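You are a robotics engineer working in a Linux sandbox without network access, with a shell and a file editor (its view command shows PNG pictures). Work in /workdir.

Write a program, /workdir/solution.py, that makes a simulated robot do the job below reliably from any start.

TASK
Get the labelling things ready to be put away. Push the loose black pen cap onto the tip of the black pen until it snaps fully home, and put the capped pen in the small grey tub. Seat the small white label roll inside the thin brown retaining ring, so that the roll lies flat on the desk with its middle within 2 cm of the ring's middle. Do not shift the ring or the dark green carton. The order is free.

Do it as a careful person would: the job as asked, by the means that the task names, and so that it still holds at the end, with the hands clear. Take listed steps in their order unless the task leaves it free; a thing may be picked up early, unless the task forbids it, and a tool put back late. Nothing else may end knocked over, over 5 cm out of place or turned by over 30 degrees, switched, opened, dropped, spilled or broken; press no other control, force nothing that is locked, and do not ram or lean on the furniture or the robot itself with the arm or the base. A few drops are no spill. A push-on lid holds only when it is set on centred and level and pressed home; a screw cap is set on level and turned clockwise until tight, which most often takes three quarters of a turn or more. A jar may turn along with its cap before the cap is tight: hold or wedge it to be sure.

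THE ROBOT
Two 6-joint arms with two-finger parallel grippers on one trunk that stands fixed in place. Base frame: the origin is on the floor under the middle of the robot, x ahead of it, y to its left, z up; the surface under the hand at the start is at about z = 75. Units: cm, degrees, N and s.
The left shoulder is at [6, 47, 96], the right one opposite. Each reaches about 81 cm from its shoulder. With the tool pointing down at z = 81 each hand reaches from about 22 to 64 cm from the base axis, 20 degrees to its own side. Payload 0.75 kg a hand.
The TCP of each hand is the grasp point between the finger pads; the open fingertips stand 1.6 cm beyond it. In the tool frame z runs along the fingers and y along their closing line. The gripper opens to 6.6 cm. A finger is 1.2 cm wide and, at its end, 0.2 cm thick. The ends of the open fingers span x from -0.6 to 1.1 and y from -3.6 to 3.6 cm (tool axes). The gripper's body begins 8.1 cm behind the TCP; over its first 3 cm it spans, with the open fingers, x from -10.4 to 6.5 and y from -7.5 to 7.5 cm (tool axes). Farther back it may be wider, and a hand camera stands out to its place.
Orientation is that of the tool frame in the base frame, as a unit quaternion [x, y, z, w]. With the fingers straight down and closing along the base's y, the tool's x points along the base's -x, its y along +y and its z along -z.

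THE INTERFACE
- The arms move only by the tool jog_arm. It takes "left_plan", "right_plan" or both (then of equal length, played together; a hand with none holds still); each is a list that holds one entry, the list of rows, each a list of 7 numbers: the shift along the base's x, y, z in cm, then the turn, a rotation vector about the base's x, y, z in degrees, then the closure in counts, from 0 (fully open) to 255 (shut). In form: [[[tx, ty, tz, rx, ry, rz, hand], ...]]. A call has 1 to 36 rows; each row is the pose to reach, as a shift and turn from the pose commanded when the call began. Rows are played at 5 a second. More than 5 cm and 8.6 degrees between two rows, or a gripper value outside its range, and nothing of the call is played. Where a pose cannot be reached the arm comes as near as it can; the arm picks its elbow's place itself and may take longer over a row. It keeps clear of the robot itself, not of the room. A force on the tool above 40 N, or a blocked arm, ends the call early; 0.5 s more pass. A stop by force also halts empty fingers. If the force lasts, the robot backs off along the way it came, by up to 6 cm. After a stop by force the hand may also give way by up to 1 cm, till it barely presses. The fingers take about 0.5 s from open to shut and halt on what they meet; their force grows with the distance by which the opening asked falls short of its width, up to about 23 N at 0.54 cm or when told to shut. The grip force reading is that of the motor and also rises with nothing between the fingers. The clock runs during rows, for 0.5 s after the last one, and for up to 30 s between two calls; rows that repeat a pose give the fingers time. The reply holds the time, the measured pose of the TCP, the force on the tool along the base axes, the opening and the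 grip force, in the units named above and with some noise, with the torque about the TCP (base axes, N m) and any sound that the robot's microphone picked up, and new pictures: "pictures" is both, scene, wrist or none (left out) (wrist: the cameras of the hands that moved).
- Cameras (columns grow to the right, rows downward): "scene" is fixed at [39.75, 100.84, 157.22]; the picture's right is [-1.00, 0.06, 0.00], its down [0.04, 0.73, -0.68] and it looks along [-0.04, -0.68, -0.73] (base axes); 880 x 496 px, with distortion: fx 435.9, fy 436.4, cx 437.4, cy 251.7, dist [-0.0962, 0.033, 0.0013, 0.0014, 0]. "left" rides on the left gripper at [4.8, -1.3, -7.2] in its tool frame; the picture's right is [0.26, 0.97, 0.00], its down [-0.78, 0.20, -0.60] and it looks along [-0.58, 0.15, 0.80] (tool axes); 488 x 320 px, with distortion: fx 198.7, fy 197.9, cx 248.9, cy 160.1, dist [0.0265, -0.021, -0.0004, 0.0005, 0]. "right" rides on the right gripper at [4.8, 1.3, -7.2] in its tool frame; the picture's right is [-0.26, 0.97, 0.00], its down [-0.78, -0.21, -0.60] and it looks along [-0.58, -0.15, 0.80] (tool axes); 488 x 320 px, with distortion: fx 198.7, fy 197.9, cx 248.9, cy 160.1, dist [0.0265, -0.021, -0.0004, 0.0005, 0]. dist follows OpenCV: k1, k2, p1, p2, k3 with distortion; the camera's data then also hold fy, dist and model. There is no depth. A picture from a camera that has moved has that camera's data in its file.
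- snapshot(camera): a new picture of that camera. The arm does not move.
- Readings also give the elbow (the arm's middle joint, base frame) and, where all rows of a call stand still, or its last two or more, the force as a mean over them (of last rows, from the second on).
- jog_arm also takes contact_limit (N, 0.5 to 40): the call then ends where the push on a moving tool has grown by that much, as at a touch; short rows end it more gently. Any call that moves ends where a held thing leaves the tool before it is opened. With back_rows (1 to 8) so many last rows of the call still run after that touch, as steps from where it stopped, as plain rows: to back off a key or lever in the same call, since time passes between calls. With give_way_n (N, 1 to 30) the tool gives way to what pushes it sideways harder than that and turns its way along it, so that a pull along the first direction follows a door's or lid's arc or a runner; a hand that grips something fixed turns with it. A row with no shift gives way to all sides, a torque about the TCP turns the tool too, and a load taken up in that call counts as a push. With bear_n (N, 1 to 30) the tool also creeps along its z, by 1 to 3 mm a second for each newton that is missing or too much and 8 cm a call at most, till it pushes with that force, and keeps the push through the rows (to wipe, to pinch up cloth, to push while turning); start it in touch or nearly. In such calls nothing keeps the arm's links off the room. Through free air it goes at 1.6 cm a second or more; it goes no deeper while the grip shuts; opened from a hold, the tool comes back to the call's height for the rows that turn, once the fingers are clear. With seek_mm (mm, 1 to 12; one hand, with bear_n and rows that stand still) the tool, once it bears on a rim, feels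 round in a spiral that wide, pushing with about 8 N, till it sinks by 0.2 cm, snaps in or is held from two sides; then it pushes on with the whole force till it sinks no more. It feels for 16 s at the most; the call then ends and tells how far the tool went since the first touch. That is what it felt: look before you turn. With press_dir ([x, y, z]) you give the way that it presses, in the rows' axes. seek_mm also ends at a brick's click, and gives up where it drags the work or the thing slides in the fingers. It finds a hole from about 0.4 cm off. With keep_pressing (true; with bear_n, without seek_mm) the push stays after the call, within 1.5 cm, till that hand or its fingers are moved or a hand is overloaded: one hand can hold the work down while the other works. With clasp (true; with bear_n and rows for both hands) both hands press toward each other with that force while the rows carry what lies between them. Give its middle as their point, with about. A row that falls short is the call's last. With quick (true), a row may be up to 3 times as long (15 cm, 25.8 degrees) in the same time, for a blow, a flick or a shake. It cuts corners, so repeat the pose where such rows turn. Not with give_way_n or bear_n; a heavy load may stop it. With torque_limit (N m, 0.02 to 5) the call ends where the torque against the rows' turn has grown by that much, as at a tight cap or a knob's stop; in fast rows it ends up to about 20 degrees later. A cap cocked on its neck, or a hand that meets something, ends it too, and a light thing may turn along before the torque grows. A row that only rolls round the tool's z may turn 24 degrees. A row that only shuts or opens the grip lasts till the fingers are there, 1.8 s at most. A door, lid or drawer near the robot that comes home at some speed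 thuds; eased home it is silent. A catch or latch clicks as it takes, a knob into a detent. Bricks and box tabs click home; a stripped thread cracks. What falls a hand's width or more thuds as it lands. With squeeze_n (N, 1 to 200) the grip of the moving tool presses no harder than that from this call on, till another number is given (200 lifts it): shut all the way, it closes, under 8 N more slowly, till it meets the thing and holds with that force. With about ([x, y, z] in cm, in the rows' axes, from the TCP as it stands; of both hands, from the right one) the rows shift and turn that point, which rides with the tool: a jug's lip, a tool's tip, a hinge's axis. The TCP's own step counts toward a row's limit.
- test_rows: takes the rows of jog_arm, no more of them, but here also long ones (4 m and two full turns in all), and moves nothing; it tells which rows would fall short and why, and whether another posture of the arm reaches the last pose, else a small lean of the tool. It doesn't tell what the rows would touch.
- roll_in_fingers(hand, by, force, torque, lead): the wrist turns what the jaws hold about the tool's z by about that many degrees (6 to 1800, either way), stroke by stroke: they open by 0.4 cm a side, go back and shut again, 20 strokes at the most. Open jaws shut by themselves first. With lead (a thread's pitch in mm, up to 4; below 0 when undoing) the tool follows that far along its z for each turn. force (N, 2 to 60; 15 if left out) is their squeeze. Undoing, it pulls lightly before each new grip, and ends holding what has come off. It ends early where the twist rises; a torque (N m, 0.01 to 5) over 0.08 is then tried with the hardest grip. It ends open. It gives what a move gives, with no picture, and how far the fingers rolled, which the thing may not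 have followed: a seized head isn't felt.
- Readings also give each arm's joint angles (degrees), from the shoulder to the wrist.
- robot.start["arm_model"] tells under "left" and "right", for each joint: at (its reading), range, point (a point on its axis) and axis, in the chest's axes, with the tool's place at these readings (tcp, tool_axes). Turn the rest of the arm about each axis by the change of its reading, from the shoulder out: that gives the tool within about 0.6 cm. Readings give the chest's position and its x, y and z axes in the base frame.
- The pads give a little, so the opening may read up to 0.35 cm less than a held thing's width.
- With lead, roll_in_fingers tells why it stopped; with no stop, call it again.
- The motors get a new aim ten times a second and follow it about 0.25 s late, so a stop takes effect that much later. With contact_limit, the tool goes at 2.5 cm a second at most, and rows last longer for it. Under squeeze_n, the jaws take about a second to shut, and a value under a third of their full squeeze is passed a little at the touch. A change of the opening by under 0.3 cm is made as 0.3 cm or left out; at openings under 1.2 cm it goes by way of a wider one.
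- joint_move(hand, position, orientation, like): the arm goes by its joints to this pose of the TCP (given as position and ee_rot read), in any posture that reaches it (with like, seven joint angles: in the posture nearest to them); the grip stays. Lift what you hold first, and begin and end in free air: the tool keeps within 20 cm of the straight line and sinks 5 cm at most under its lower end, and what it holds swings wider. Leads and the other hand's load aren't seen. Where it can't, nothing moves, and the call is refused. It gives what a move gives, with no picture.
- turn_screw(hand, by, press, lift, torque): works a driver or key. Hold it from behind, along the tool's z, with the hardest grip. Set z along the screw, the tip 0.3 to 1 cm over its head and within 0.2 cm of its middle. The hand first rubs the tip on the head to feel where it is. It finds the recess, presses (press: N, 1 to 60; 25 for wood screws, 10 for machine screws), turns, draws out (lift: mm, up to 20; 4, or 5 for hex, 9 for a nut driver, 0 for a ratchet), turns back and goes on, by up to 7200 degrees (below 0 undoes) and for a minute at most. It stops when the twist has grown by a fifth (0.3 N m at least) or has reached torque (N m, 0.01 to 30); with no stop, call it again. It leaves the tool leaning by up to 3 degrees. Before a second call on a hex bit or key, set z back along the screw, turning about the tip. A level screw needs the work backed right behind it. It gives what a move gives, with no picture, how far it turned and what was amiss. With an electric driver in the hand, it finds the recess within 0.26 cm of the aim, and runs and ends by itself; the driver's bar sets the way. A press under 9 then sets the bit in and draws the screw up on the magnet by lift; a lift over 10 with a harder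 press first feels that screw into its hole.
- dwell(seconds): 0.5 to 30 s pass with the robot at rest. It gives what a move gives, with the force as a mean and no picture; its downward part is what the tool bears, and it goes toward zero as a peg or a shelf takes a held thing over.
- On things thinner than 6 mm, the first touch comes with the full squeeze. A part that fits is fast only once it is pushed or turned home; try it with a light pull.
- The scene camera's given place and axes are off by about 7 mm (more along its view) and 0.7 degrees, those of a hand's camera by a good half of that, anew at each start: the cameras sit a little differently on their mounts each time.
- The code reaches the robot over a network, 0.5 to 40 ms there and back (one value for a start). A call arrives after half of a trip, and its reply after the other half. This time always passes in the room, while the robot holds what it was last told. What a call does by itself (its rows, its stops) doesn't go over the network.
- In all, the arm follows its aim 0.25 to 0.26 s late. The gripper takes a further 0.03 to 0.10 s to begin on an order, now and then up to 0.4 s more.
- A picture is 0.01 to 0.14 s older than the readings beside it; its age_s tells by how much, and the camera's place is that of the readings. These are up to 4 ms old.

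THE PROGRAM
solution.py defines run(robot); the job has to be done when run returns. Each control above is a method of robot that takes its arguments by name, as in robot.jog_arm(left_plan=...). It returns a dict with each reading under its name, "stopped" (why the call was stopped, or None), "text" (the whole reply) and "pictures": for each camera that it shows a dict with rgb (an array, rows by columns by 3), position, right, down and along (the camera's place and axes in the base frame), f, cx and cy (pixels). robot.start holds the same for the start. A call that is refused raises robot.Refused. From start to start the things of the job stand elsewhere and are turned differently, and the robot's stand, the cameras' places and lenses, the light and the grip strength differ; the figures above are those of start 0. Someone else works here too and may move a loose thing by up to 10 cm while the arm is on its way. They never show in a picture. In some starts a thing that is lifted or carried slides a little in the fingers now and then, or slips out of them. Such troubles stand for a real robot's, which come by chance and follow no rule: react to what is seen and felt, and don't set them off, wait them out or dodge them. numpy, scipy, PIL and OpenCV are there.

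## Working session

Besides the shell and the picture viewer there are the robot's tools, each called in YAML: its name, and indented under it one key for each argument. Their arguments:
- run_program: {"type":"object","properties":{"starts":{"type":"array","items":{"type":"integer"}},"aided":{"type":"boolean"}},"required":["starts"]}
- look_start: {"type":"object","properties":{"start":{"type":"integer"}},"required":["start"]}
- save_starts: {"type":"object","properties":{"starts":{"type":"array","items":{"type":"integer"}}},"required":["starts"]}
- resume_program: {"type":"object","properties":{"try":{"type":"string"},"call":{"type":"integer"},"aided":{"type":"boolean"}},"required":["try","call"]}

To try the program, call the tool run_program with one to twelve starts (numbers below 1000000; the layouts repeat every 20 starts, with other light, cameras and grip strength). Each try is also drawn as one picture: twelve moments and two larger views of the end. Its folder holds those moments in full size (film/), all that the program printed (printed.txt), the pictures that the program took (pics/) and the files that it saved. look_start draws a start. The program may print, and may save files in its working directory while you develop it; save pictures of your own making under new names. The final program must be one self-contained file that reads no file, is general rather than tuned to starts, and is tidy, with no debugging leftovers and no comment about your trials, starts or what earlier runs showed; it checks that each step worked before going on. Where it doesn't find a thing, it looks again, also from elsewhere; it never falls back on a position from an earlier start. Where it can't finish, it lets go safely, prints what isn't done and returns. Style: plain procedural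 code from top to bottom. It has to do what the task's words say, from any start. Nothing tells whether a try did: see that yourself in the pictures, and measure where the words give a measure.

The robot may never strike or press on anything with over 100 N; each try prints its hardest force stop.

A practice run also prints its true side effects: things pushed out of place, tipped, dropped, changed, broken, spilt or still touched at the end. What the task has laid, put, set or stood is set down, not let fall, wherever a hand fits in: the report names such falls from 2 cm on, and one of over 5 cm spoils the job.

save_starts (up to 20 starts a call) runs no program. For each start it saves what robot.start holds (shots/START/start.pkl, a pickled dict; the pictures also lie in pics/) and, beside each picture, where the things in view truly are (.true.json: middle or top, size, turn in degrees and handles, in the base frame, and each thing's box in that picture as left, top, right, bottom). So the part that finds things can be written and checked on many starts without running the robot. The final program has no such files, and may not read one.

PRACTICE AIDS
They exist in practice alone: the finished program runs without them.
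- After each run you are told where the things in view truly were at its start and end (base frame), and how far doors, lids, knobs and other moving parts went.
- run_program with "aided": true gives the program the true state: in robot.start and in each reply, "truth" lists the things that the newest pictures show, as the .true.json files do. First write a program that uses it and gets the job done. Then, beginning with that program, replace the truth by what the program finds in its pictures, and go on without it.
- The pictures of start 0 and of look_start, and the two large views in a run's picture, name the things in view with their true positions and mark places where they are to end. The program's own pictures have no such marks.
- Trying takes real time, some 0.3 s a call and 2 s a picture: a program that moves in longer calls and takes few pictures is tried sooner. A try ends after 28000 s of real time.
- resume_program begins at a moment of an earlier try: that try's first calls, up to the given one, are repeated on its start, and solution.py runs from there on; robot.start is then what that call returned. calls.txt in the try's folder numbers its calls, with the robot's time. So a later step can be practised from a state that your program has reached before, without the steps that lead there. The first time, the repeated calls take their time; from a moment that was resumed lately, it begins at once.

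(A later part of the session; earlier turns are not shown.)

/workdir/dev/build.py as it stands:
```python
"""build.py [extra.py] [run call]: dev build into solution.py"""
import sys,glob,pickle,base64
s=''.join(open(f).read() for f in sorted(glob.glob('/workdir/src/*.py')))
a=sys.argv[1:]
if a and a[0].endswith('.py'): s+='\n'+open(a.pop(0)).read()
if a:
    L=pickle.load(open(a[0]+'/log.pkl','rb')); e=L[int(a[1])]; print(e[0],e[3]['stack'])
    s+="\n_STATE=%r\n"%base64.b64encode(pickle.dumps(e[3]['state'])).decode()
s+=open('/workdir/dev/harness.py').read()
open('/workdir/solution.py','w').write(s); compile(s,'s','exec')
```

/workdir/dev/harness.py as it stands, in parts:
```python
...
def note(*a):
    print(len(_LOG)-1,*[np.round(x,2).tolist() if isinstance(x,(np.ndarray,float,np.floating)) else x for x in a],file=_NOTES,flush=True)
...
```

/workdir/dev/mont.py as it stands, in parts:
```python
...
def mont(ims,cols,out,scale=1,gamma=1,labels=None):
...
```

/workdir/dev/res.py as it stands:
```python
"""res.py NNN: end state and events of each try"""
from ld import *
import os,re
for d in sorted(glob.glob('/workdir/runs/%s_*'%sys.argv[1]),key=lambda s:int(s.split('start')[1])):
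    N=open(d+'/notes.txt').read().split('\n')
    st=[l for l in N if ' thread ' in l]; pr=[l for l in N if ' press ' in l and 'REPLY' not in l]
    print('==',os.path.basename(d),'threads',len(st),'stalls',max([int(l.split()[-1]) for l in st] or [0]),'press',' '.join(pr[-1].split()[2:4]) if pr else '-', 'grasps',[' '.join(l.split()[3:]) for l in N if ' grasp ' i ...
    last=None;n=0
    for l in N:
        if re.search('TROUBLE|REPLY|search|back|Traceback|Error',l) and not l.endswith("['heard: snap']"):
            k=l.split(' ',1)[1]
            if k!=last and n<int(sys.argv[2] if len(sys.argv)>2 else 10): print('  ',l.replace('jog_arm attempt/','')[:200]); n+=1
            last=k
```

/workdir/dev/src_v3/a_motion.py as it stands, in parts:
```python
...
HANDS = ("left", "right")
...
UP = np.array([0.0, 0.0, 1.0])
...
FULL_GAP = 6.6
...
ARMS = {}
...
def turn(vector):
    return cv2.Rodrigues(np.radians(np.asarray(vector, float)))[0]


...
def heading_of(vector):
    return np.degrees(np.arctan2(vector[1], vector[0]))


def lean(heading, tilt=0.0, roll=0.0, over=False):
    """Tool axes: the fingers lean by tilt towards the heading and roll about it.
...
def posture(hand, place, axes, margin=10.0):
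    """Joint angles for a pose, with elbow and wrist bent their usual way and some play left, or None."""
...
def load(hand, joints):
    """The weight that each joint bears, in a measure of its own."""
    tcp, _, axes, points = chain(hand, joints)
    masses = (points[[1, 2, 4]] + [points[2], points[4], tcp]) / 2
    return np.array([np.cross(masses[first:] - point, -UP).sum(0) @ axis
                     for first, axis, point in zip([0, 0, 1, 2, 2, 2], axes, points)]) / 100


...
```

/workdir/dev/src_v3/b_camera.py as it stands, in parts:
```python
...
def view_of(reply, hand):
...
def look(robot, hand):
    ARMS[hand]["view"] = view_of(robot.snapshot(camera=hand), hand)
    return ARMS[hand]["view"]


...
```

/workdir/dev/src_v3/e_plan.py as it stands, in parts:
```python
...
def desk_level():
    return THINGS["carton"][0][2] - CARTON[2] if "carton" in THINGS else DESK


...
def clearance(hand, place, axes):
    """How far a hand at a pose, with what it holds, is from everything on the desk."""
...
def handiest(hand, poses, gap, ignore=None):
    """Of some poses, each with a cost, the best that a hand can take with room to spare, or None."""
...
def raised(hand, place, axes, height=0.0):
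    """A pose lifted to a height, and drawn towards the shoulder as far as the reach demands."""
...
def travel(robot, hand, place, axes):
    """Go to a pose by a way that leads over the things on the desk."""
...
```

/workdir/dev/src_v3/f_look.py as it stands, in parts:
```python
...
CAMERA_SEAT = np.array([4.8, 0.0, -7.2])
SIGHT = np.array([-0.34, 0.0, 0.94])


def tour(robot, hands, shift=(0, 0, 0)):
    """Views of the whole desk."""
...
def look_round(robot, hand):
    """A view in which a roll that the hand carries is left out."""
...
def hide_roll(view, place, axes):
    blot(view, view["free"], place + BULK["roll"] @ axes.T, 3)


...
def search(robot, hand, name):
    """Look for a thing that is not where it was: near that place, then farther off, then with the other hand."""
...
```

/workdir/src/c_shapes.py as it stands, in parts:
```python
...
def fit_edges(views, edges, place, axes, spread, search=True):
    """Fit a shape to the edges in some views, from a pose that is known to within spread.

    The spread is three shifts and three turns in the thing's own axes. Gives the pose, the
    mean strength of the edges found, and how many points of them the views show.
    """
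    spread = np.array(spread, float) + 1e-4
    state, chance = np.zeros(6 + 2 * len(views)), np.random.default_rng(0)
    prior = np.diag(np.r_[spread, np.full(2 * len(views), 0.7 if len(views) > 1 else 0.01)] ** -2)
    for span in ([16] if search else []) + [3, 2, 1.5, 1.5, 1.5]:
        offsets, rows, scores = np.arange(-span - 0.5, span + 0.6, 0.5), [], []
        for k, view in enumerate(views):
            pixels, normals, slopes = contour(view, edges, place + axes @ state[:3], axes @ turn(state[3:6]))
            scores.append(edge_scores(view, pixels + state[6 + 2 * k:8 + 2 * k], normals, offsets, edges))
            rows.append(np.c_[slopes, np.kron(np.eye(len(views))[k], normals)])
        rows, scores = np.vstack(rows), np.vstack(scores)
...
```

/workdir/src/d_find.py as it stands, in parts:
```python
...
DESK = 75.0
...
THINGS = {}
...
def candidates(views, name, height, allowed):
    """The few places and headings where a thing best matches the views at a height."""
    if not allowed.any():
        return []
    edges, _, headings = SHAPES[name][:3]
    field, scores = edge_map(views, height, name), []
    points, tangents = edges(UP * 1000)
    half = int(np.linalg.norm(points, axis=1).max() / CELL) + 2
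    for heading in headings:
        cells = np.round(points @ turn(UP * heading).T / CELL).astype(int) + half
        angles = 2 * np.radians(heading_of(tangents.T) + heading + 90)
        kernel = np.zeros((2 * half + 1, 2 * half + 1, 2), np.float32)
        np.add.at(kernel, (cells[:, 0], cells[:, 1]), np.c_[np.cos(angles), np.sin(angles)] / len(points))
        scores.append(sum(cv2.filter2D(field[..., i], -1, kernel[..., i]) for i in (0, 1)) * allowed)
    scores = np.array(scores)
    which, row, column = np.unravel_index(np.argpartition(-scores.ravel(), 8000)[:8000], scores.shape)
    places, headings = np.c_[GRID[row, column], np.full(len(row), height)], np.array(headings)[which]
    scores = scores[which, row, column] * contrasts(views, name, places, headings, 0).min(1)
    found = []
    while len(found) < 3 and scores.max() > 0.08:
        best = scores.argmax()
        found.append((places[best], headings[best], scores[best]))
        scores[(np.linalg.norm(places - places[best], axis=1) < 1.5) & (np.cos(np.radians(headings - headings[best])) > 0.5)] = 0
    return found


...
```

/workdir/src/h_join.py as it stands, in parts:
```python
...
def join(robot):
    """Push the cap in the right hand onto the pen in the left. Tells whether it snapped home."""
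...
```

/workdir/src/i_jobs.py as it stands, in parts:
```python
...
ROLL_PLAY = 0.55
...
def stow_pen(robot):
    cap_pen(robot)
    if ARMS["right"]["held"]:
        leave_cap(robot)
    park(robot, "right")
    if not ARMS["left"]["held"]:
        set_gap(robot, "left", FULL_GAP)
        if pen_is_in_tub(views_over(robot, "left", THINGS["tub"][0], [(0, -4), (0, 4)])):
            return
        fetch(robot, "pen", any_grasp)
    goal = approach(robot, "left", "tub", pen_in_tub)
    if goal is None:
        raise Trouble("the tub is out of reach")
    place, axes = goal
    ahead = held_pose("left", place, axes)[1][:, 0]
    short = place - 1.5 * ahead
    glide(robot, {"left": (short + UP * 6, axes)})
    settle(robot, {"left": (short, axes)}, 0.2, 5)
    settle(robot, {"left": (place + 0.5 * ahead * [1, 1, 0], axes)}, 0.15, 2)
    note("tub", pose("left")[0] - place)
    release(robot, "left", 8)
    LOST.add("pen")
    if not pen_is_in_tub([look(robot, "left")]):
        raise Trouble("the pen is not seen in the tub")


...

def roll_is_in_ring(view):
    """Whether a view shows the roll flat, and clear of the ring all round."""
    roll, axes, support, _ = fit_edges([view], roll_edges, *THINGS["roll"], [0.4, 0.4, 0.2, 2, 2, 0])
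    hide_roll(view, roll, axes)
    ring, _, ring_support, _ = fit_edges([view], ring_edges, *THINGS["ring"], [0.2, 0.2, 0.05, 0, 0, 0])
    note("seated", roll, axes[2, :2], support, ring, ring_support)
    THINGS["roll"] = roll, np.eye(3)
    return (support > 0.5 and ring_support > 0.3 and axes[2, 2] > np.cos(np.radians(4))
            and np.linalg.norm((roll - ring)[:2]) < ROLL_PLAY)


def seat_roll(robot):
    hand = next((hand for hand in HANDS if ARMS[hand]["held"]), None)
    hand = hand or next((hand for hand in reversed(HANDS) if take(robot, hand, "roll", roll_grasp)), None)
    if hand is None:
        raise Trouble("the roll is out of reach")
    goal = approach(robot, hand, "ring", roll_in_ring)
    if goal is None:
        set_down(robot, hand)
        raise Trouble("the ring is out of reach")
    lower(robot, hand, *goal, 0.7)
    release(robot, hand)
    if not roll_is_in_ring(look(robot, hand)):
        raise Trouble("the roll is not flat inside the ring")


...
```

run_program:
  starts: [9,10,11,13,15,16]
  aided: true

```text
start 9: the program ran to its end; ended at 273 s after 172 calls; force stops 0; side effects: none; picture: runs/023_start9/film.png
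truly, at the start (base frame, cm): gel pen middle [52.0, 4.2, 85.8], turned -90.0 degrees; desk waste tub middle [35.9, 14.5, 78.0], turned 97.0 degrees; small label roll middle [49.7, -20.4, 76.8], turned 175.0 degrees; bare desk strip top [42.7, 13.0, 75.0], turned -90.0 degrees; pen cap middle [47.7, -3.5, 85.7], turned 0.0 degrees; sealed cragfil carton middle [48.0, 0.0, 80.1], turned -90.0 degrees; brown rubber band middle [37.8, -33.0, 75.1], turned -89.0 degrees; bare phone screen middle [66.2, 13.5, 75.4], turned -93.0 degrees; lot h pouch middle [67.1, 3.2, 75.6]; silicone work mat middle [67.5, 13.0, 75.1], turned -89.0 degrees; protective film middle [66.9, 22.4, 75.6], its own corners [[58.4, 25.4, 75.6], [58.9, 18.5, 75.6], [74.6, 19.6, 75.6], [74.1, 26.5, 75.6]], 100% lying open; filmed phone screen middle [66.5, 22.5, 75.4], turned -86.0 degrees
truly, at the end (base frame, cm): gel pen middle [35.4, 14.1, 78.1], turned -42.0 degrees; desk waste tub middle [36.2, 14.9, 78.0], turned 98.0 degrees; small label roll middle [37.9, -32.9, 76.8], turned 174.0 degrees; bare desk strip top [42.7, 13.0, 75.0], turned -90.0 degrees; brown rubber band middle [37.8, -33.0, 75.1], turned -89.0 degrees; pen cap middle [40.0, 18.7, 76.4], turned 127.0 degrees; near dust flap of the y-series carton middle [56.7, 52.5, 86.7], turned to 142.0 degrees (shut 0.0, open 150.0); y-series carton tuck flap middle [67.8, 46.1, 95.7], turned to 18.0 degrees (shut 4.0, open 90.0); tester switch middle [64.4, -24.6, 78.9], turned to -12.0 degrees (shut -12.0, open 12.0); y-series carton lid middle [67.8, 46.0, 90.4], turned to 100.0 degrees (shut 0.0, open 175.0); sponge middle [62.0, -40.0, 76.6]; lot k pouch middle [67.1, 37.3, 77.2]; test key middle [69.8, -24.6, 78.8], slid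 to -0.0 (shut 0.0, open 0.2); lot k pouch middle [67.0, 37.4, 76.3]; protective film middle [66.9, 22.4, 75.6], its own corners [[58.4, 25.4, 75.6], [58.9, 18.5, 75.6], [74.6, 19.6, 75.6], [74.1, 26.5, 75.6]], 100% lying open; filmed phone screen middle [66.5, 22.5, 75.4], turned -86.0 degrees
truly, parts that move: near dust flap of the y-series carton turns from 0 (shut) to 150 (open) degrees: 142 at the start, 142 to 142 on the way, 142 at the end; y-series carton tuck flap turns from 4 (shut) to 90 (open) degrees: 18 at the start, 18 to 18 on the way, 18 at the end; tester switch turns from -12 (shut) to 12 (open) degrees: -12 at the start, -12 to -12 on the way, -12 at the end; y-series carton lid turns from 0 (shut) to 175 (open) degrees: 100 at the start, 100 to 100 on the way, 100 at the end; test key slides from 0 (shut) to 2 (open) mm: -0 at the start, -0 to -0 on the way, -0 at the end; contact bar turns from 0 (shut) to 110 (open) degrees: 110 at the start, 110 to 110 on the way, 110 at the end
done: cap the pen
done: put the pen in the tub
done: seat the roll in the ring

start 10: the program ran to its end; ended at 223 s after 151 calls; force stops 0; side effects: none; picture: runs/023_start10/film.png
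truly, at the start (base frame, cm): gel pen middle [57.0, -0.8, 85.8], turned -90.0 degrees; desk waste tub middle [46.5, 18.0, 78.0], turned -118.0 degrees; small label roll middle [58.0, -28.2, 76.8], turned 114.0 degrees; bare desk strip top [47.7, 8.0, 75.0], turned -90.0 degrees; pen cap middle [52.7, -8.5, 85.7], turned 0.0 degrees; brown rubber band middle [42.1, -39.5, 75.1], turned -89.0 degrees; sealed cragfil carton middle [53.0, -5.0, 80.1], turned -90.0 degrees; tester switch middle [69.4, -29.6, 78.9], turned to -12.0 degrees (shut -12.0, open 12.0); sponge middle [67.0, -45.0, 76.6]; test key middle [74.8, -29.6, 78.8], slid to -0.0 (shut 0.0, open 0.2); bare phone screen middle [71.2, 8.5, 75.4], turned -93.0 degrees
truly, at the end (base frame, cm): gel pen middle [46.9, 17.2, 78.2], turned 32.0 degrees; desk waste tub middle [46.4, 18.2, 78.0], turned -118.0 degrees; small label roll middle [42.1, -39.4, 76.8], turned 114.0 degrees; bare desk strip top [47.7, 8.0, 75.0], turned -90.0 degrees; pen cap middle [44.1, 23.0, 76.4], turned -156.0 degrees; brown rubber band middle [42.1, -39.5, 75.1], turned -89.0 degrees; near dust flap of the y-series carton middle [61.7, 47.5, 86.7], turned to 142.0 degrees (shut 0.0, open 150.0); y-series carton tuck flap middle [72.8, 41.1, 95.7], turned to 18.0 degrees (shut 4.0, open 90.0); sealed cragfil carton middle [53.1, -4.9, 80.1], turned -90.0 degrees; tester switch middle [69.4, -29.6, 78.9], turned to -12.0 degrees (shut -12.0, open 12.0); y-series carton lid middle [72.8, 41.0, 90.4], turned to 100.0 degrees (shut 0.0, open 175.0); sponge middle [67.0, -45.0, 76.6]; lot k pouch middle [72.1, 32.4, 77.2]; lot k pouch middle [71.9, 32.4, 76.3]; test key middle [74.8, -29.6, 78.8], slid to -0.0 (shut 0.0, open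 0.2); lot k pouch middle [71.7, 32.4, 75.4]
truly, parts that move: tester switch turns from -12 (shut) to 12 (open) degrees: -12 at the start, -12 to -12 on the way, -12 at the end; test key slides from 0 (shut) to 2 (open) mm: -0 at the start, -0 to -0 on the way, -0 at the end; near dust flap of the y-series carton turns from 0 (shut) to 150 (open) degrees: 142 at the start, 142 to 142 on the way, 142 at the end; y-series carton tuck flap turns from 4 (shut) to 90 (open) degrees: 18 at the start, 18 to 18 on the way, 18 at the end; y-series carton lid turns from 0 (shut) to 175 (open) degrees: 100 at the start, 100 to 100 on the way, 100 at the end; contact bar turns from 0 (shut) to 110 (open) degrees: 110 at the start, 110 to 110 on the way, 110 at the end
done: cap the pen
done: put the pen in the tub
done: seat the roll in the ring

start 11: the program ran to its end; ended at 252 s after 180 calls; force stops 0; side effects: none; picture: runs/023_start11/film.png
truly, at the start (base frame, cm): gel pen middle [57.0, 4.2, 85.8], turned -90.0 degrees; desk waste tub middle [46.2, 17.3, 78.0], turned -40.0 degrees; small label roll middle [56.0, -11.4, 76.8], turned -13.0 degrees; bare desk strip top [47.7, 13.0, 75.0], turned -90.0 degrees; pen cap middle [52.7, -3.5, 85.7], turned 0.0 degrees; sealed cragfil carton middle [53.0, 0.0, 80.1], turned -90.0 degrees; brown rubber band middle [50.5, -31.9, 75.1], turned -89.0 degrees
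truly, at the end (base frame, cm): gel pen middle [46.9, 17.5, 77.9], turned 100.0 degrees; desk waste tub middle [45.9, 17.2, 78.0], turned -41.0 degrees; small label roll middle [50.6, -31.9, 76.8], turned 19.0 degrees; bare desk strip top [47.7, 13.0, 75.0], turned -90.0 degrees; brown rubber band middle [50.5, -31.9, 75.1], turned -89.0 degrees; pen cap middle [40.7, 15.9, 76.2], turned -103.0 degrees; near dust flap of the y-series carton middle [61.7, 52.5, 86.7], turned to 142.0 degrees (shut 0.0, open 150.0); tester switch middle [69.4, -24.6, 78.9], turned to -12.0 degrees (shut -12.0, open 12.0); y-series carton tuck flap middle [72.8, 46.1, 95.7], turned to 18.0 degrees (shut 4.0, open 90.0); sponge middle [67.0, -40.0, 76.6]; y-series carton lid middle [72.8, 46.0, 90.4], turned to 100.0 degrees (shut 0.0, open 175.0); sealed cragfil carton middle [53.0, 0.0, 80.1], turned -90.0 degrees; lot k pouch middle [72.1, 37.4, 77.2]; test key middle [74.8, -24.6, 78.8], slid to -0.0 (shut 0.0, open 0.2); lot k pouch middle [71.9, 37.4, 76.3]; protective film middle [71.9, 22.5, 75.6], its own corners [[63.4, 25.4, 75.6], [63.9, 18.5, 75.6], [79.6, 19.6, 75.6], [79.1, 26.5, 75.6]], 100% lying open
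truly, parts that move: near dust flap of the y-series carton turns from 0 (shut) to 150 (open) degrees: 142 at the start, 142 to 142 on the way, 142 at the end; y-series carton tuck flap turns from 4 (shut) to 90 (open) degrees: 18 at the start, 18 to 18 on the way, 18 at the end; tester switch turns from -12 (shut) to 12 (open) degrees: -12 at the start, -12 to -12 on the way, -12 at the end; y-series carton lid turns from 0 (shut) to 175 (open) degrees: 100 at the start, 100 to 100 on the way, 100 at the end; test key slides from 0 (shut) to 2 (open) mm: -0 at the start, -0 to -0 on the way, -0 at the end; contact bar turns from 0 (shut) to 110 (open) degrees: 110 at the start, 110 to 110 on the way, 110 at the end
seat_roll: the roll is not flat inside the ring
done: cap the pen
done: put the pen in the tub
done: seat the roll in the ring

start 13: the program ran to its end; ended at 257 s after 159 calls; force stops 0; side effects: none; picture: runs/023_start13/film.png
truly, at the start (base frame, cm): gel pen middle [52.0, 4.2, 85.8], turned -90.0 degrees; desk waste tub middle [41.2, 29.4, 78.0], turned 149.0 degrees; small label roll middle [39.4, -17.7, 76.8], turned -102.0 degrees; bare desk strip top [42.7, 13.0, 75.0], turned -90.0 degrees; pen cap middle [47.7, -3.5, 85.7], turned 0.0 degrees; sealed cragfil carton middle [48.0, 0.0, 80.1], turned -90.0 degrees; brown rubber band middle [45.5, -36.0, 75.1], turned -89.0 degrees; tester switch middle [64.4, -24.6, 78.9], turned to -12.0 degrees (shut -12.0, open 12.0); bare phone screen middle [66.2, 13.5, 75.4], turned -93.0 degrees; silicone work mat middle [67.5, 13.0, 75.1], turned -89.0 degrees; protective film middle [66.9, 22.4, 75.6], its own corners [[58.4, 25.4, 75.6], [58.9, 18.5, 75.6],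 [74.6, 19.6, 75.6], [74.1, 26.5, 75.6]], 100% lying open; filmed phone screen middle [66.5, 22.5, 75.4], turned -86.0 degrees; lot h pouch middle [67.1, 3.2, 75.6]; test key middle [69.8, -24.6, 78.8], slid to -0.0 (shut 0.0, open 0.2); contact bar middle [74.2, -6.9, 85.2], turned to 110.0 degrees (shut 0.0, open 110.0)
truly, at the end (base frame, cm): gel pen middle [42.1, 29.7, 77.9], turned 119.0 degrees; desk waste tub middle [41.1, 29.3, 78.0], turned 150.0 degrees; small label roll middle [45.4, -36.0, 76.8], turned -101.0 degrees; bare desk strip top [42.7, 13.0, 75.0], turned -90.0 degrees; pen cap middle [36.2, 27.1, 76.2], turned -97.0 degrees; brown rubber band middle [45.5, -36.0, 75.1], turned -89.0 degrees; near dust flap of the y-series carton middle [56.7, 52.5, 86.7], turned to 142.0 degrees (shut 0.0, open 150.0); y-series carton tuck flap middle [67.8, 46.1, 95.7], turned to 18.0 degrees (shut 4.0, open 90.0); tester switch middle [64.4, -24.6, 78.9], turned to -12.0 degrees (shut -12.0, open 12.0); y-series carton lid middle [67.8, 46.0, 90.4], turned to 100.0 degrees (shut 0.0, open 175.0); sponge middle [62.0, -40.0, 76.6]; lot k pouch middle [67.1, 37.3, 77.2]; protective film middle [66.9, 22.4, 75.6], its own corners [[58.4, 25.4, 75.6], [58.9, 18.5, 75.6], [74.6, 19.6, 75.6], [74.1, 26.5, 75.6]], 100% lying open; filmed phone screen middle [66.5, 22.5, 75.4], turned -86.0 degrees; lot k pouch middle [67.0, 37.4, 76.3]; test key middle [69.8, -24.6, 78.8], slid to -0.0 (shut 0.0, open 0.2)
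truly, parts that move: tester switch turns from -12 (shut) to 12 (open) degrees: -12 at the start, -12 to -12 on the way, -12 at the end; test key slides from 0 (shut) to 2 (open) mm: -0 at the start, -0 to -0 on the way, -0 at the end; contact bar turns from 0 (shut) to 110 (open) degrees: 110 at the start, 110 to 110 on the way, 110 at the end; near dust flap of the y-series carton turns from 0 (shut) to 150 (open) degrees: 142 at the start, 142 to 142 on the way, 142 at the end; y-series carton tuck flap turns from 4 (shut) to 90 (open) degrees: 18 at the start, 18 to 18 on the way, 18 at the end; y-series carton lid turns from 0 (shut) to 175 (open) degrees: 100 at the start, 100 to 100 on the way, 100 at the end
done: cap the pen
done: put the pen in the tub
done: seat the roll in the ring

start 15: the program ran to its end; ended at 216 s after 153 calls; force stops 0; side effects: none; picture: runs/023_start15/film.png
truly, at the start (base frame, cm): gel pen middle [52.0, -0.8, 85.8], turned -90.0 degrees; desk waste tub middle [42.0, 9.3, 78.0], turned -159.0 degrees; small label roll middle [50.0, -28.0, 76.8], turned -90.0 degrees; bare desk strip top [42.7, 8.0, 75.0], turned -90.0 degrees; pen cap middle [47.7, -8.5, 85.7], turned 0.0 degrees; sealed cragfil carton middle [48.0, -5.0, 80.1], turned -90.0 degrees; brown rubber band middle [34.1, -29.0, 75.1], turned -91.0 degrees; bare phone screen middle [66.2, 8.5, 75.4], turned -93.0 degrees; silicone work mat middle [67.5, 8.0, 75.1], turned -89.0 degrees; lot h pouch middle [67.1, -1.8, 75.6]; protective film middle [66.9, 17.4, 75.6], its own corners [[58.4, 20.4, 75.6], [58.9, 13.5, 75.6], [74.6, 14.6, 75.6], [74.1, 21.5, 75.6]], 100% lying open; filmed phone screen middle [66.5, 17.5, 75.4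], turned -86.0 degrees
truly, at the end (base frame, cm): gel pen middle [42.3, 10.2, 77.9], turned 169.0 degrees; desk waste tub middle [42.0, 9.2, 78.0], turned -159.0 degrees; small label roll middle [34.2, -29.0, 76.8], turned -90.0 degrees; bare desk strip top [42.7, 8.0, 75.0], turned -90.0 degrees; brown rubber band middle [34.1, -29.0, 75.1], turned -91.0 degrees; near dust flap of the y-series carton middle [56.7, 47.5, 86.7], turned to 142.0 degrees (shut 0.0, open 150.0); y-series carton tuck flap middle [67.8, 41.1, 95.7], turned to 18.0 degrees (shut 4.0, open 90.0); y-series carton lid middle [67.8, 41.0, 90.4], turned to 100.0 degrees (shut 0.0, open 175.0); tester switch middle [64.4, -29.6, 78.9], turned to -12.0 degrees (shut -12.0, open 12.0); sealed cragfil carton middle [48.0, -5.0, 80.1], turned -90.0 degrees; lot k pouch middle [67.1, 32.3, 77.2]; sponge middle [62.0, -45.0, 76.6]; lot k pouch middle [67.0, 32.4, 76.3]; lot k pouch middle [66.7, 32.3, 75.4]; test key middle [69.8, -29.6, 78.8], slid to -0.0 (shut 0.0, open 0.2); pen cap middle [40.7, 4.0, 76.2], turned -44.0 degrees
truly, parts that move: near dust flap of the y-series carton turns from 0 (shut) to 150 (open) degrees: 142 at the start, 142 to 142 on the way, 142 at the end; y-series carton tuck flap turns from 4 (shut) to 90 (open) degrees: 18 at the start, 18 to 18 on the way, 18 at the end; y-series carton lid turns from 0 (shut) to 175 (open) degrees: 100 at the start, 100 to 100 on the way, 100 at the end; tester switch turns from -12 (shut) to 12 (open) degrees: -12 at the start, -12 to -12 on the way, -12 at the end; test key slides from 0 (shut) to 2 (open) mm: -0 at the start, -0 to -0 on the way, -0 at the end; contact bar turns from 0 (shut) to 110 (open) degrees: 110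 at the start, 110 to 110 on the way, 110 at the end
done: cap the pen
done: put the pen in the tub
done: seat the roll in the ring

start 16: the program crashed; ended at 70 s after 34 calls; force stops 0; side effects: none; picture: runs/023_start16/film.png
truly, at the start (base frame, cm): gel pen middle [57.0, 4.2, 85.8], turned -90.0 degrees; desk waste tub middle [43.1, 15.9, 78.0], turned 93.0 degrees; small label roll middle [51.5, -19.7, 76.8], turned 2.0 degrees; bare desk strip top [47.7, 13.0, 75.0], turned -90.0 degrees; brown rubber band middle [40.0, -34.8, 75.1], turned -89.0 degrees; pen cap middle [52.7, -3.5, 85.7], turned 0.0 degrees; sealed cragfil carton middle [53.0, 0.0, 80.1], turned -90.0 degrees; tester switch middle [69.4, -24.6, 78.9], turned to -12.0 degrees (shut -12.0, open 12.0); sponge middle [67.0, -40.0, 76.6]; test key middle [74.8, -24.6, 78.8], slid to -0.0 (shut 0.0, open 0.2)
truly, at the end (base frame, cm): gel pen middle [51.3, 0.9, 85.8], turned -90.0 degrees; desk waste tub middle [43.1, 15.9, 78.0], turned 93.0 degrees; small label roll middle [51.5, -19.7, 76.8], turned 2.0 degrees; bare desk strip top [47.7, 13.0, 75.0], turned -90.0 degrees; pen cap middle [52.7, -3.5, 85.7], turned 0.0 degrees; sealed cragfil carton middle [53.0, 0.0, 80.1], turned -90.0 degrees; lot h pouch middle [72.1, 3.2, 75.6]; bare phone screen middle [71.2, 13.5, 75.4], turned -93.0 degrees; silicone work mat middle [72.5, 13.0, 75.1], turned -89.0 degrees; contact bar middle [79.2, -6.9, 85.2], turned to 110.0 degrees (shut 0.0, open 110.0); brown rubber band middle [40.0, -34.8, 75.1], turned -89.0 degrees; protective film middle [71.9, 22.4, 75.6], its own corners [[63.4, 25.4, 75.6], [63.9, 18.5, 75.6], [79.6, 19.6, 75.6], [79.1, 26.5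, 75.6]], 100% lying open; filmed phone screen middle [71.5, 22.5, 75.4], turned -86.0 degrees; screen tester middle [76.0, -19.0, 77.4], turned -90.0 degrees; tester switch middle [69.4, -24.6, 78.9], turned to -12.0 degrees (shut -12.0, open 12.0); barcode label middle [86.6, 5.5, 75.1], turned -88.0 degrees
truly, parts that move: tester switch turns from -12 (shut) to 12 (open) degrees: -12 at the start, -12 to -12 on the way, -12 at the end; test key slides from 0 (shut) to 2 (open) mm: -0 at the start, -0 to -0 on the way, -0 at the end; near dust flap of the y-series carton turns from 0 (shut) to 150 (open) degrees: 142 at the start, 142 to 142 on the way, 142 at the end; y-series carton tuck flap turns from 4 (shut) to 90 (open) degrees: 18 at the start, 18 to 18 on the way, 18 at the end; y-series carton lid turns from 0 (shut) to 175 (open) degrees: 100 at the start, 100 to 100 on the way, 100 at the end; contact bar turns from 0 (shut) to 110 (open) degrees: 110 at the start, 110 to 110 on the way, 110 at the end
Traceback (most recent call last):
  File "solution.py", line 1690, in run
    try: _run(_Rec(robot))
         ~~~~^^^^^^^^^^^^^
  File "solution.py", line 1658, in run
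    capped = attempt(robot, cap_pen)
  File "solution.py", line 1646, in attempt
    step(robot)
    ~~~~^^^^^^^
  File "solution.py", line 1536, in cap_pen
    fetch(robot, name, join_grasp)
    ~~~~~^^^^^^^^^^^^^^^^^^^^^^^^^
  File "solution.py", line 1359, in fetch
    if take(robot, owner, name, plan):
       ~~~~^^^^^^^^^^^^^^^^^^^^^^^^^^
  File "solution.py", line 1283, in take
    grasp = approach(robot, hand, name, plan)
  File "solution.py", line 1242, in approach
    search(robot, hand, name)
    ~~~~~~^^^^^^^^^^^^^^^^^^^
  File "solution.py", line 1169, in search
    if find(views, name, within):
       ~~~~^^^^^^^^^^^^^^^^^^^^^
  File "solution.py", line 879, in find
    for place, heading, score in candidates(views, name, level + rise, allowed & near):
                                 ~~~~~~~~~~^^^^^^^^^^^^^^^^^^^^^^^^^^^^^^^^^^^^^^^^^^^
  File "solution.py", line 846, in candidates
    scores = scores[which, row, column] * contrasts(views, name, places, headings, 0).min(1)
                                          ~~~~~~~~~~~~~~~~~~~~~~~~~~~~~~~~~~~~~~~~~~~~~~~^^^
numpy.exceptions.AxisError: axis 1 is out of bounds for array of dimension 0
```

```bash
cd /workdir/dev; python3 res.py 023 8; echo; head -20 ../runs/023_start16/notes.txt | cut -c1-200; echo; grep -v -e thread -e press ../runs/023_start11/notes.txt | cut -c1-200 | tail -32
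```

```text
== 023_start9 threads 23 stalls 10 press 4.5 5.14 grasps ['45 0 True 0.24', '45 0 True 0.4'] 3 done
   38 search pen [49.05, 0.27, 85.64] -6.39
== 023_start10 threads 10 stalls 0 press 6.0 5.2 grasps ['45 -10 True 0.16', '45 0 True 0.4'] 3 done
== 023_start11 threads 10 stalls 0 press 6.0 5.18 grasps ['45 0 True 0.4', '45 0 True 0.4'] 3 done
   148 TROUBLE seat_roll the roll is not flat inside the ring
== 023_start13 threads 13 stalls 0 press 3.0 5.03 grasps ['45 0 True 0.24', '45 0 True 0.4'] 3 done
   40 search pen [47.58, 1.34, 85.63] -1.45
== 023_start15 threads 10 stalls 0 press 6.0 5.07 grasps ['45 0 True 0.4', '45 0 True 0.4'] 3 done
== 023_start16 threads 0 stalls 0 press - grasps ['hand, name, plan)'] 0 done
   34 Traceback (most recent call last):
       search(robot, hand, name)
     File "solution.py", line 1169, in search
   numpy.exceptions.AxisError: axis 1 is out of bounds for array of dimension 0

25 [61, 64, 70, 62, 41, 38, 69, 56, 0, 10, 79, 86, 56, 24, 77, 55]
25 carton [53.04, -0.0, 85.23] 0.02
25 tub [43.13, 16.03, 80.73] 3.97
25 roll [51.48, -19.81, 78.67] 0.0
25 ring [40.08, -34.89, 74.95] 0.01
25 pen [56.91, 4.25, 85.75] -0.06
25 cap [52.96, -3.71, 85.6] 91.18
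28 grasp 0 45 0 True 0.4
34 Traceback (most recent call last):
  File "solution.py", line 1690, in run
    try: _run(_Rec(robot))
         ~~~~^^^^^^^^^^^^^
  File "solution.py", line 1658, in run
    capped = attempt(robot, cap_pen)
  File "solution.py", line 1646, in attempt
    step(robot)
    ~~~~^^^^^^^
  File "solution.py", line 1536, in cap_pen
    fetch(robot, name, join_grasp)
    ~~~~~^^^^^^^^^^^^^^^^^^^^^^^^^

65 gauge pen 0.66 50 0.75 42 moved [-0.2, 0.01, 0.08] [0.5, 0.68]
69 gauge pen 0.69 50 0.65 69 moved [0.01, 0.01, 0.16] [-0.5, -1.57]
69 gauge cap 0.63 29 0.85 24 moved [-0.07, -0.04, 0.18] [0.16, -0.0]
72 gauge pen 0.68 50 0.6 68 moved [-0.04, 0.01, 0.08] [0.17, -0.72]
72 gauge cap 0.63 30 0.84 24 moved [-0.02, -0.01, 0.01] [0.08, -0.01]
101 seen tub [46.2, 16.9, 80.23] 49.53
111 tub [-0.4, -0.09, -0.02]
115 in tub [46.79, 18.56, 77.71] 0.26 164
115 in tub [47.8, 17.33, 78.11] 0.55 192
123 seen roll [55.92, -11.67, 78.37] -0.0
129 down [0.08, 0.02, 0.06]
131 gap roll 3.0
134 roll in hand [0.02, -0.06, -0.07] [4.27, -2.68, 0.05] 0.74
136 roll in hand [-0.01, 0.02, -0.02] [0.31, 0.08, 0.02] 0.73
138 roll in hand [0.01, -0.0, 0.01] [-0.0, 0.08, 0.01] 0.66
138 seen ring [50.16, -32.11, 74.75] -0.0
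142 down [0.02, -0.04, 0.15]
143 down [0.11, -0.05, 0.09]
144 down [0.16, 0.02, 0.13]
148 seated [50.04, -32.07, 78.36] [0.02, -0.0] 0.75 [50.16, -32.11, 74.75] 0.0
148 TROUBLE seat_roll the roll is not flat inside the ring
155 seen roll [50.16, -32.02, 78.26] -0.0
160 down [0.11, -0.04, 0.04]
162 gap roll 2.94
165 roll in hand [0.17, 0.01, 0.05] [-0.27, 0.3, 0.0] 0.77
167 roll in hand [0.02, -0.01, -0.01] [-0.09, -0.11, 0.0] 0.78
169 roll in hand [-0.0, 0.02, 0.0] [0.01, -0.1, 0.0] 0.79
169 seen ring [50.25, -32.19, 74.79] 0.01
174 down [0.11, 0.01, 0.09]
175 down [0.13, 0.01, 0.07]
179 seated [50.35, -32.19, 78.34] [-0.01, -0.01] 0.78 [50.28, -32.21, 74.8] 0.87
180 cpu 27.76
```

```bash
cd /workdir/dev; cat > an44.py <<'E'
from crop import *
L=pickle.load(open('../runs/023_start16/log.pkl','rb'))
ARMS.update(L[-1][3]['state'][0]); THINGS.update(L[-1][3]['state'][1])
hand='left'; spot=THINGS['pen'][0]; heading=heading_of(spot-ARMS[hand]['points'][1])
for offset in [(-5, -5), (-5, 5), (5, 0),(-12, -12), (10, -12), (10, 12), (-12, 12)]:
    place = spot + turn(UP * heading) @ np.r_[offset, 0]
    for tilt in (40, 25, 10, 0):
        tool = lean(heading, tilt, 0, True); sight = tool @ SIGHT
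        eye = place + sight * (desk_level() + 27 - place[2]) / sight[2]
        stop = raised(hand, eye - tool @ CAMERA_SEAT, tool)
        j=posture(hand,*stop,-50)
        note(offset,tilt,stop[0],posture(hand,*stop) is not None,clearance(hand,*stop),j)
print(ARMS[hand]['range'])
L=pickle.load(open('../runs/023_start11/log.pkl','rb')); ims=[]
for i in (115,148,179):
    ARMS.update(L[i][3]['state'][0]); ims.append(view_of(L[i][2],L[i][1]['camera'])['rgb'][...,::-1])
mont(ims,3,'/workdir/v/a.png')
E
python3 an44.py
```

```text
(-5, -5) 40 [46.06, 6.83, 93.32] False 6.63 [46.56, 22.22, 93.25, -10.0, 25.01, -165.95]
(-5, -5) 25 [47.76, 5.4, 93.37] False 6.4 [45.71, 32.76, 69.82, -3.03, 52.52, -173.04]
(-5, -5) 10 [46.89, 6.53, 94.0] False 7.14 [45.01, 40.73, 51.53, -0.89, 77.74, -174.94]
(-5, -5) 0 [44.26, 9.28, 94.73] False 8.24 [44.6, 39.65, 51.49, -0.0, 88.82, -175.46]
(-5, 5) 40 [52.49, 14.49, 93.32] False 8.93 [33.5, 22.22, 93.25, 9.95, 25.0, 165.92]
(-5, 5) 25 [54.19, 13.06, 93.37] False 7.87 [34.35, 32.76, 69.83, 3.02, 52.52, 172.98]
(-5, 5) 10 [52.93, 13.72, 94.0] False 8.65 [35.04, 40.72, 51.53, 0.89, 77.74, 174.87]
(-5, 5) 0 [49.77, 15.84, 94.73] False 10.79 [35.46, 39.65, 51.5, 0.0, 88.81, 175.39]
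(5, 0) 40 [56.94, 4.23, 93.32] False 5.94 [40.03, 41.27, 60.27, -0.01, 38.42, 179.97]
(5, 0) 25 [54.42, 6.34, 93.37] False 5.5 [40.03, 43.16, 51.31, -0.01, 60.49, 179.97]
(5, 0) 10 [50.28, 9.81, 94.0] False 6.7 [40.03, 41.55, 50.03, -0.0, 78.37, 179.97]
(5, 0) 0 [50.06, 10.0, 94.73] False 7.4 None
(-12, -12) 40 [36.2, 5.97, 93.32] True 9.35 [58.16, 13.32, 107.12, -29.77, 23.79, -138.34]
(-12, -12) 25 [37.9, 4.54, 93.37] True 8.02 [55.53, 21.82, 87.98, -9.01, 46.31, -159.68]
(-12, -12) 10 [39.5, 3.2, 94.0] False 7.69 [53.44, 34.7, 62.2, -2.42, 73.34, -166.13]
(-12, -12) 0 [38.97, 4.47, 94.73] False 8.59 [52.22, 39.89, 51.06, -0.01, 89.01, -167.84]
(10, -12) 40 [50.56, -5.04, 93.32] True 5.53 [51.59, 47.23, 49.24, -10.6, 44.56, -163.54]
(10, -12) 25 [47.42, -0.74, 93.37] False 6.02 [50.45, 43.44, 50.8, -5.02, 61.17, -168.15]
(10, -12) 10 [46.6, 0.44, 94.0] False 6.3 None
(10, -12) 0 [47.78, -0.76, 94.73] False 7.16 None
(10, 12) 40 [64.96, 12.11, 93.32] True 7.33 [28.47, 47.22, 49.25, 10.58, 44.55, 163.48]
(10, 12) 25 [60.18, 14.46, 93.37] False 8.84 [29.61, 43.43, 50.81, 5.01, 61.17, 168.09]
(10, 12) 10 [58.87, 15.07, 94.0] False 9.63 None
(10, 12) 0 [60.26, 14.11, 94.73] False 9.47 None
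(-12, 12) 40 [51.63, 24.35, 93.32] True 11.22 [21.9, 13.31, 107.13, 29.72, 23.78, 138.31]
(-12, 12) 25 [53.33, 22.92, 93.37] True 11.3 [24.53, 21.82, 87.99, 8.99, 46.31, 159.62]
(-12, 12) 10 [54.93, 21.58, 94.0] False 12.16 [26.62, 34.69, 62.22, 2.42, 73.33, 166.06]
(-12, 12) 0 [53.59, 21.88, 94.73] False 12.59 [27.83, 39.88, 51.07, 0.01, 89.0, 167.77]
[[-175.  175.]
 [-104.   70.]
 [   2.  178.]
 [-175.  175.]
 [-105.  126.]
 [-175.  175.]]
```

View /workdir/v/a.png

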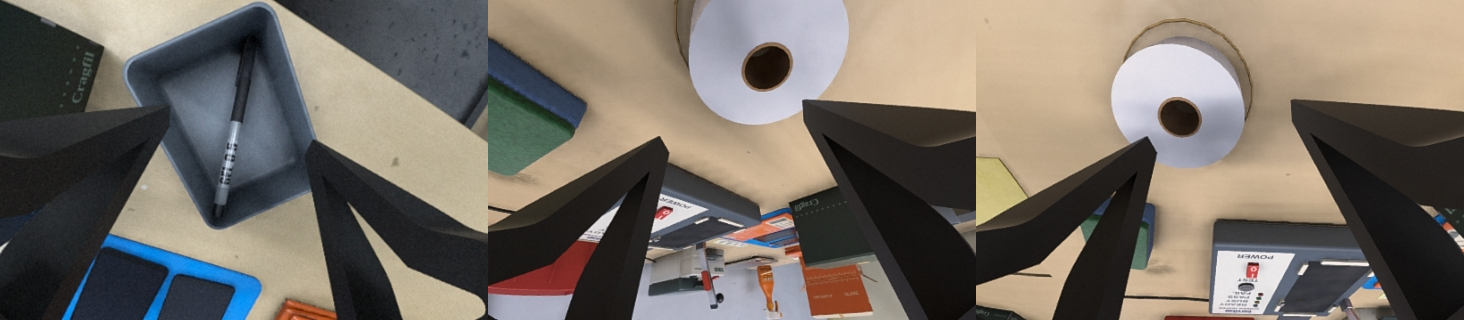

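```bash
cd /workdir; cat > dev/sub.py <<'E'
def sub(f,a,b):
    s=open('/workdir/src/'+f).read(); assert s.count(a)==1,(f,a,s.count(a)); open('/workdir/src/'+f,'w').write(s.replace(a,b))
def subfn(f,name,b):
    import re
    s=open('/workdir/src/'+f).read(); m=re.search(r'^def %s\(.*?(?=\n\n\n|\Z)'%name,s,re.S|re.M); assert m,name
    open('/workdir/src/'+f,'w').write(s[:m.start()]+b.strip('\n')+('\n' if m.end()==len(s) else '')+s[m.end():])
E
cd dev; python3 - <<'E'
from sub import *
subfn('f_look.py','views_over','''
def pose_over(hand, place):
    """The handiest pose from which a hand's camera looks down on a place, or None."""
    heading, poses = heading_of(place - ARMS[hand]["points"][1]), []
    for about, tilt, over in itertools.product((0, -30, 30, -60, 60), (0, 15, 30, 45), (False, True)):
        tool = lean(heading + about, tilt, 0, over)
        sight = tool @ SIGHT
        wanted = place + sight * (desk_level() + 28 - place[2]) / sight[2] - tool @ CAMERA_SEAT
        stop = raised(hand, wanted, tool)
        poses.append((*stop, np.linalg.norm(stop[0] - wanted) / 4 + 4 * (1 + sight[2])))
    return handiest(hand, poses, FULL_GAP)


def views_over(robot, hand, spot, offsets):
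    """Views down on places round a spot; the offsets count away from the hand's shoulder and across that way."""
    away = turn(UP * heading_of(spot - ARMS[hand]["points"][1]))
    views = []
    for offset in offsets:
        stop = pose_over(hand, spot + away @ np.r_[offset, 0])
        if stop is not None:
            travel(robot, hand, *stop)
            views.append(look_round(robot, hand))
    return views
''')
sub('d_find.py','    if not allowed.any():','    if not views or not allowed.any():')
sub('c_shapes.py','''    spread = np.array(spread, float) + 1e-4
''','''    if not views:
        return place, axes, 0.0, 0
    spread = np.array(spread, float) + 1e-4
''')
subfn('i_jobs.py','roll_is_in_ring','''
def roll_is_in_ring(views):
    """Whether some views show the roll flat, and clear of the ring all round."""
    roll, axes, support, _ = fit_edges(views, roll_edges, *THINGS["roll"], [0.4, 0.4, 0.2, 2, 2, 0])
    for view in views:
        hide_roll(view, roll, axes)
    ring, _, ring_support, _ = fit_edges(views, ring_edges, *THINGS["ring"], [0.3, 0.3, 0.1, 0, 0, 0])
    note("seated", roll, axes[2, :2], support, ring, ring_support)
    THINGS["roll"] = roll, np.eye(3)
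    return (support > 0.5 and ring_support > 0.3 and axes[2, 2] > np.cos(np.radians(4))
            and np.linalg.norm((roll - ring)[:2]) < ROLL_PLAY)
''')
sub('i_jobs.py','''if not roll_is_in_ring(look(robot, hand)):''','''if not roll_is_in_ring(views_over(robot, hand, THINGS["ring"][0], [(0, -6), (0, 6)])):''')
E
cat > an45.py <<'E'
from crop import *
import time
L=pickle.load(open('../runs/023_start16/log.pkl','rb'))
ARMS.update(L[-1][3]['state'][0]); THINGS.update(L[-1][3]['state'][1])
for hand in HANDS:
  for y in (-45,-30,-15,0,15,30,45):
    row=[]
    for x in (25,35,45,55,65):
        t=time.time(); p=np.array([x,y,75.]); s=pose_over(hand,p)
        if s is None: row.append('None'); continue
        eye=s[0]+s[1]@CAMERA_SEAT; sight=s[1]@SIGHT; hit=eye-sight*(eye[2]-75)/sight[2]
        row.append('off%4.1f ang%2d z%d j5 %4d'%(np.linalg.norm(hit-p),np.degrees(np.arccos(-sight[2])),s[0][2],posture(hand,*s)[5]))
    print(hand,y,' | '.join(row),'%.2f'%(time.time()-t))
E
python3 an45.py
```

```text
left -45 off 0.0 ang64 z101 j5   81 | off 0.0 ang64 z101 j5   77 | off 0.5 ang64 z101 j5   72 | off 0.0 ang64 z101 j5    0 | off 0.0 ang64 z101 j5    0 0.01
left -30 off 0.0 ang49 z99 j5    0 | off 0.0 ang49 z99 j5    0 | off 0.0 ang49 z99 j5    0 | off 2.5 ang49 z99 j5    0 | off 0.0 ang64 z101 j5   77 0.02
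left -15 off 0.0 ang10 z94 j5  133 | off 0.5 ang10 z94 j5  136 | off 0.0 ang25 z94 j5  115 | off 2.5 ang25 z94 j5  122 | off 0.0 ang49 z99 j5    0 0.02
left 0 off 0.0 ang19 z95 j5    0 | off 0.0 ang19 z95 j5    0 | off 0.0 ang10 z94 j5  101 | off 0.0 ang10 z94 j5  136 | off 0.0 ang25 z94 j5  120 0.03
left 15 off 0.0 ang19 z95 j5    0 | off 0.0 ang19 z95 j5    0 | off 0.0 ang19 z95 j5    0 | off 0.0 ang19 z95 j5    0 | off 0.0 ang10 z94 j5  135 0.03
left 30 off 0.0 ang19 z95 j5    0 | off 0.0 ang19 z95 j5    0 | off 0.0 ang19 z95 j5    0 | off 0.0 ang19 z95 j5    0 | off 0.0 ang10 z94 j5  130 0.05
left 45 off 0.0 ang19 z95 j5    0 | off 0.0 ang19 z95 j5    0 | off 0.0 ang19 z95 j5    0 | off 0.0 ang19 z95 j5    0 | off 0.0 ang19 z95 j5    0 0.03
right -45 off 0.0 ang19 z95 j5    0 | off 0.0 ang19 z95 j5    0 | off 0.0 ang19 z95 j5    0 | off 0.0 ang19 z95 j5    0 | off 0.0 ang19 z95 j5    0 0.03
right -30 off 0.0 ang19 z95 j5    0 | off 0.0 ang19 z95 j5    0 | off 0.0 ang19 z95 j5    0 | off 0.0 ang19 z95 j5    0 | off 0.0 ang10 z94 j5  130 0.05
right -15 off 0.0 ang19 z95 j5    0 | off 0.0 ang19 z95 j5    0 | off 0.0 ang19 z95 j5    0 | off 0.0 ang19 z95 j5    0 | off 0.0 ang10 z94 j5  135 0.03
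right 0 off 0.0 ang19 z95 j5    0 | off 0.0 ang19 z95 j5    0 | off 0.0 ang10 z94 j5  101 | off 0.0 ang10 z94 j5  136 | off 0.0 ang25 z94 j5  120 0.03
right 15 off 0.0 ang10 z94 j5  133 | off 0.5 ang10 z94 j5  136 | off 0.0 ang25 z94 j5  115 | off 2.5 ang25 z94 j5  122 | off 0.0 ang49 z99 j5    0 0.01
right 30 off 0.0 ang49 z99 j5    0 | off 0.0 ang49 z99 j5    0 | off 0.0 ang49 z99 j5    0 | off 2.5 ang49 z99 j5    0 | off 0.0 ang64 z101 j5   77 0.02
right 45 off 0.0 ang64 z101 j5   81 | off 0.0 ang64 z101 j5   77 | off 0.5 ang64 z101 j5   72 | off 0.0 ang64 z101 j5    0 | off 0.0 ang64 z101 j5    0 0.01
```

```bash
cd /workdir/dev; python3 - <<'E'
from sub import *
sub('f_look.py','''        stop = pose_over(hand, spot + away @ np.r_[offset, 0])
''','''        stop = pose_over(hand, np.clip(spot + away @ np.r_[offset, 0], *WORK_ROOM))
''')
sub('f_look.py','''SIGHT = np.array([-0.34, 0.0, 0.94])
''','''SIGHT = np.array([-0.34, 0.0, 0.94])
# The hands look from over the desk's front part alone, since tall things may stand at its back.
WORK_ROOM = np.array([[30.0, -42.0, DESK], [57.0, 38.0, DESK + 12]])
''')
E
cd ..; python3 dev/build.py
```

```text
(no output)
```

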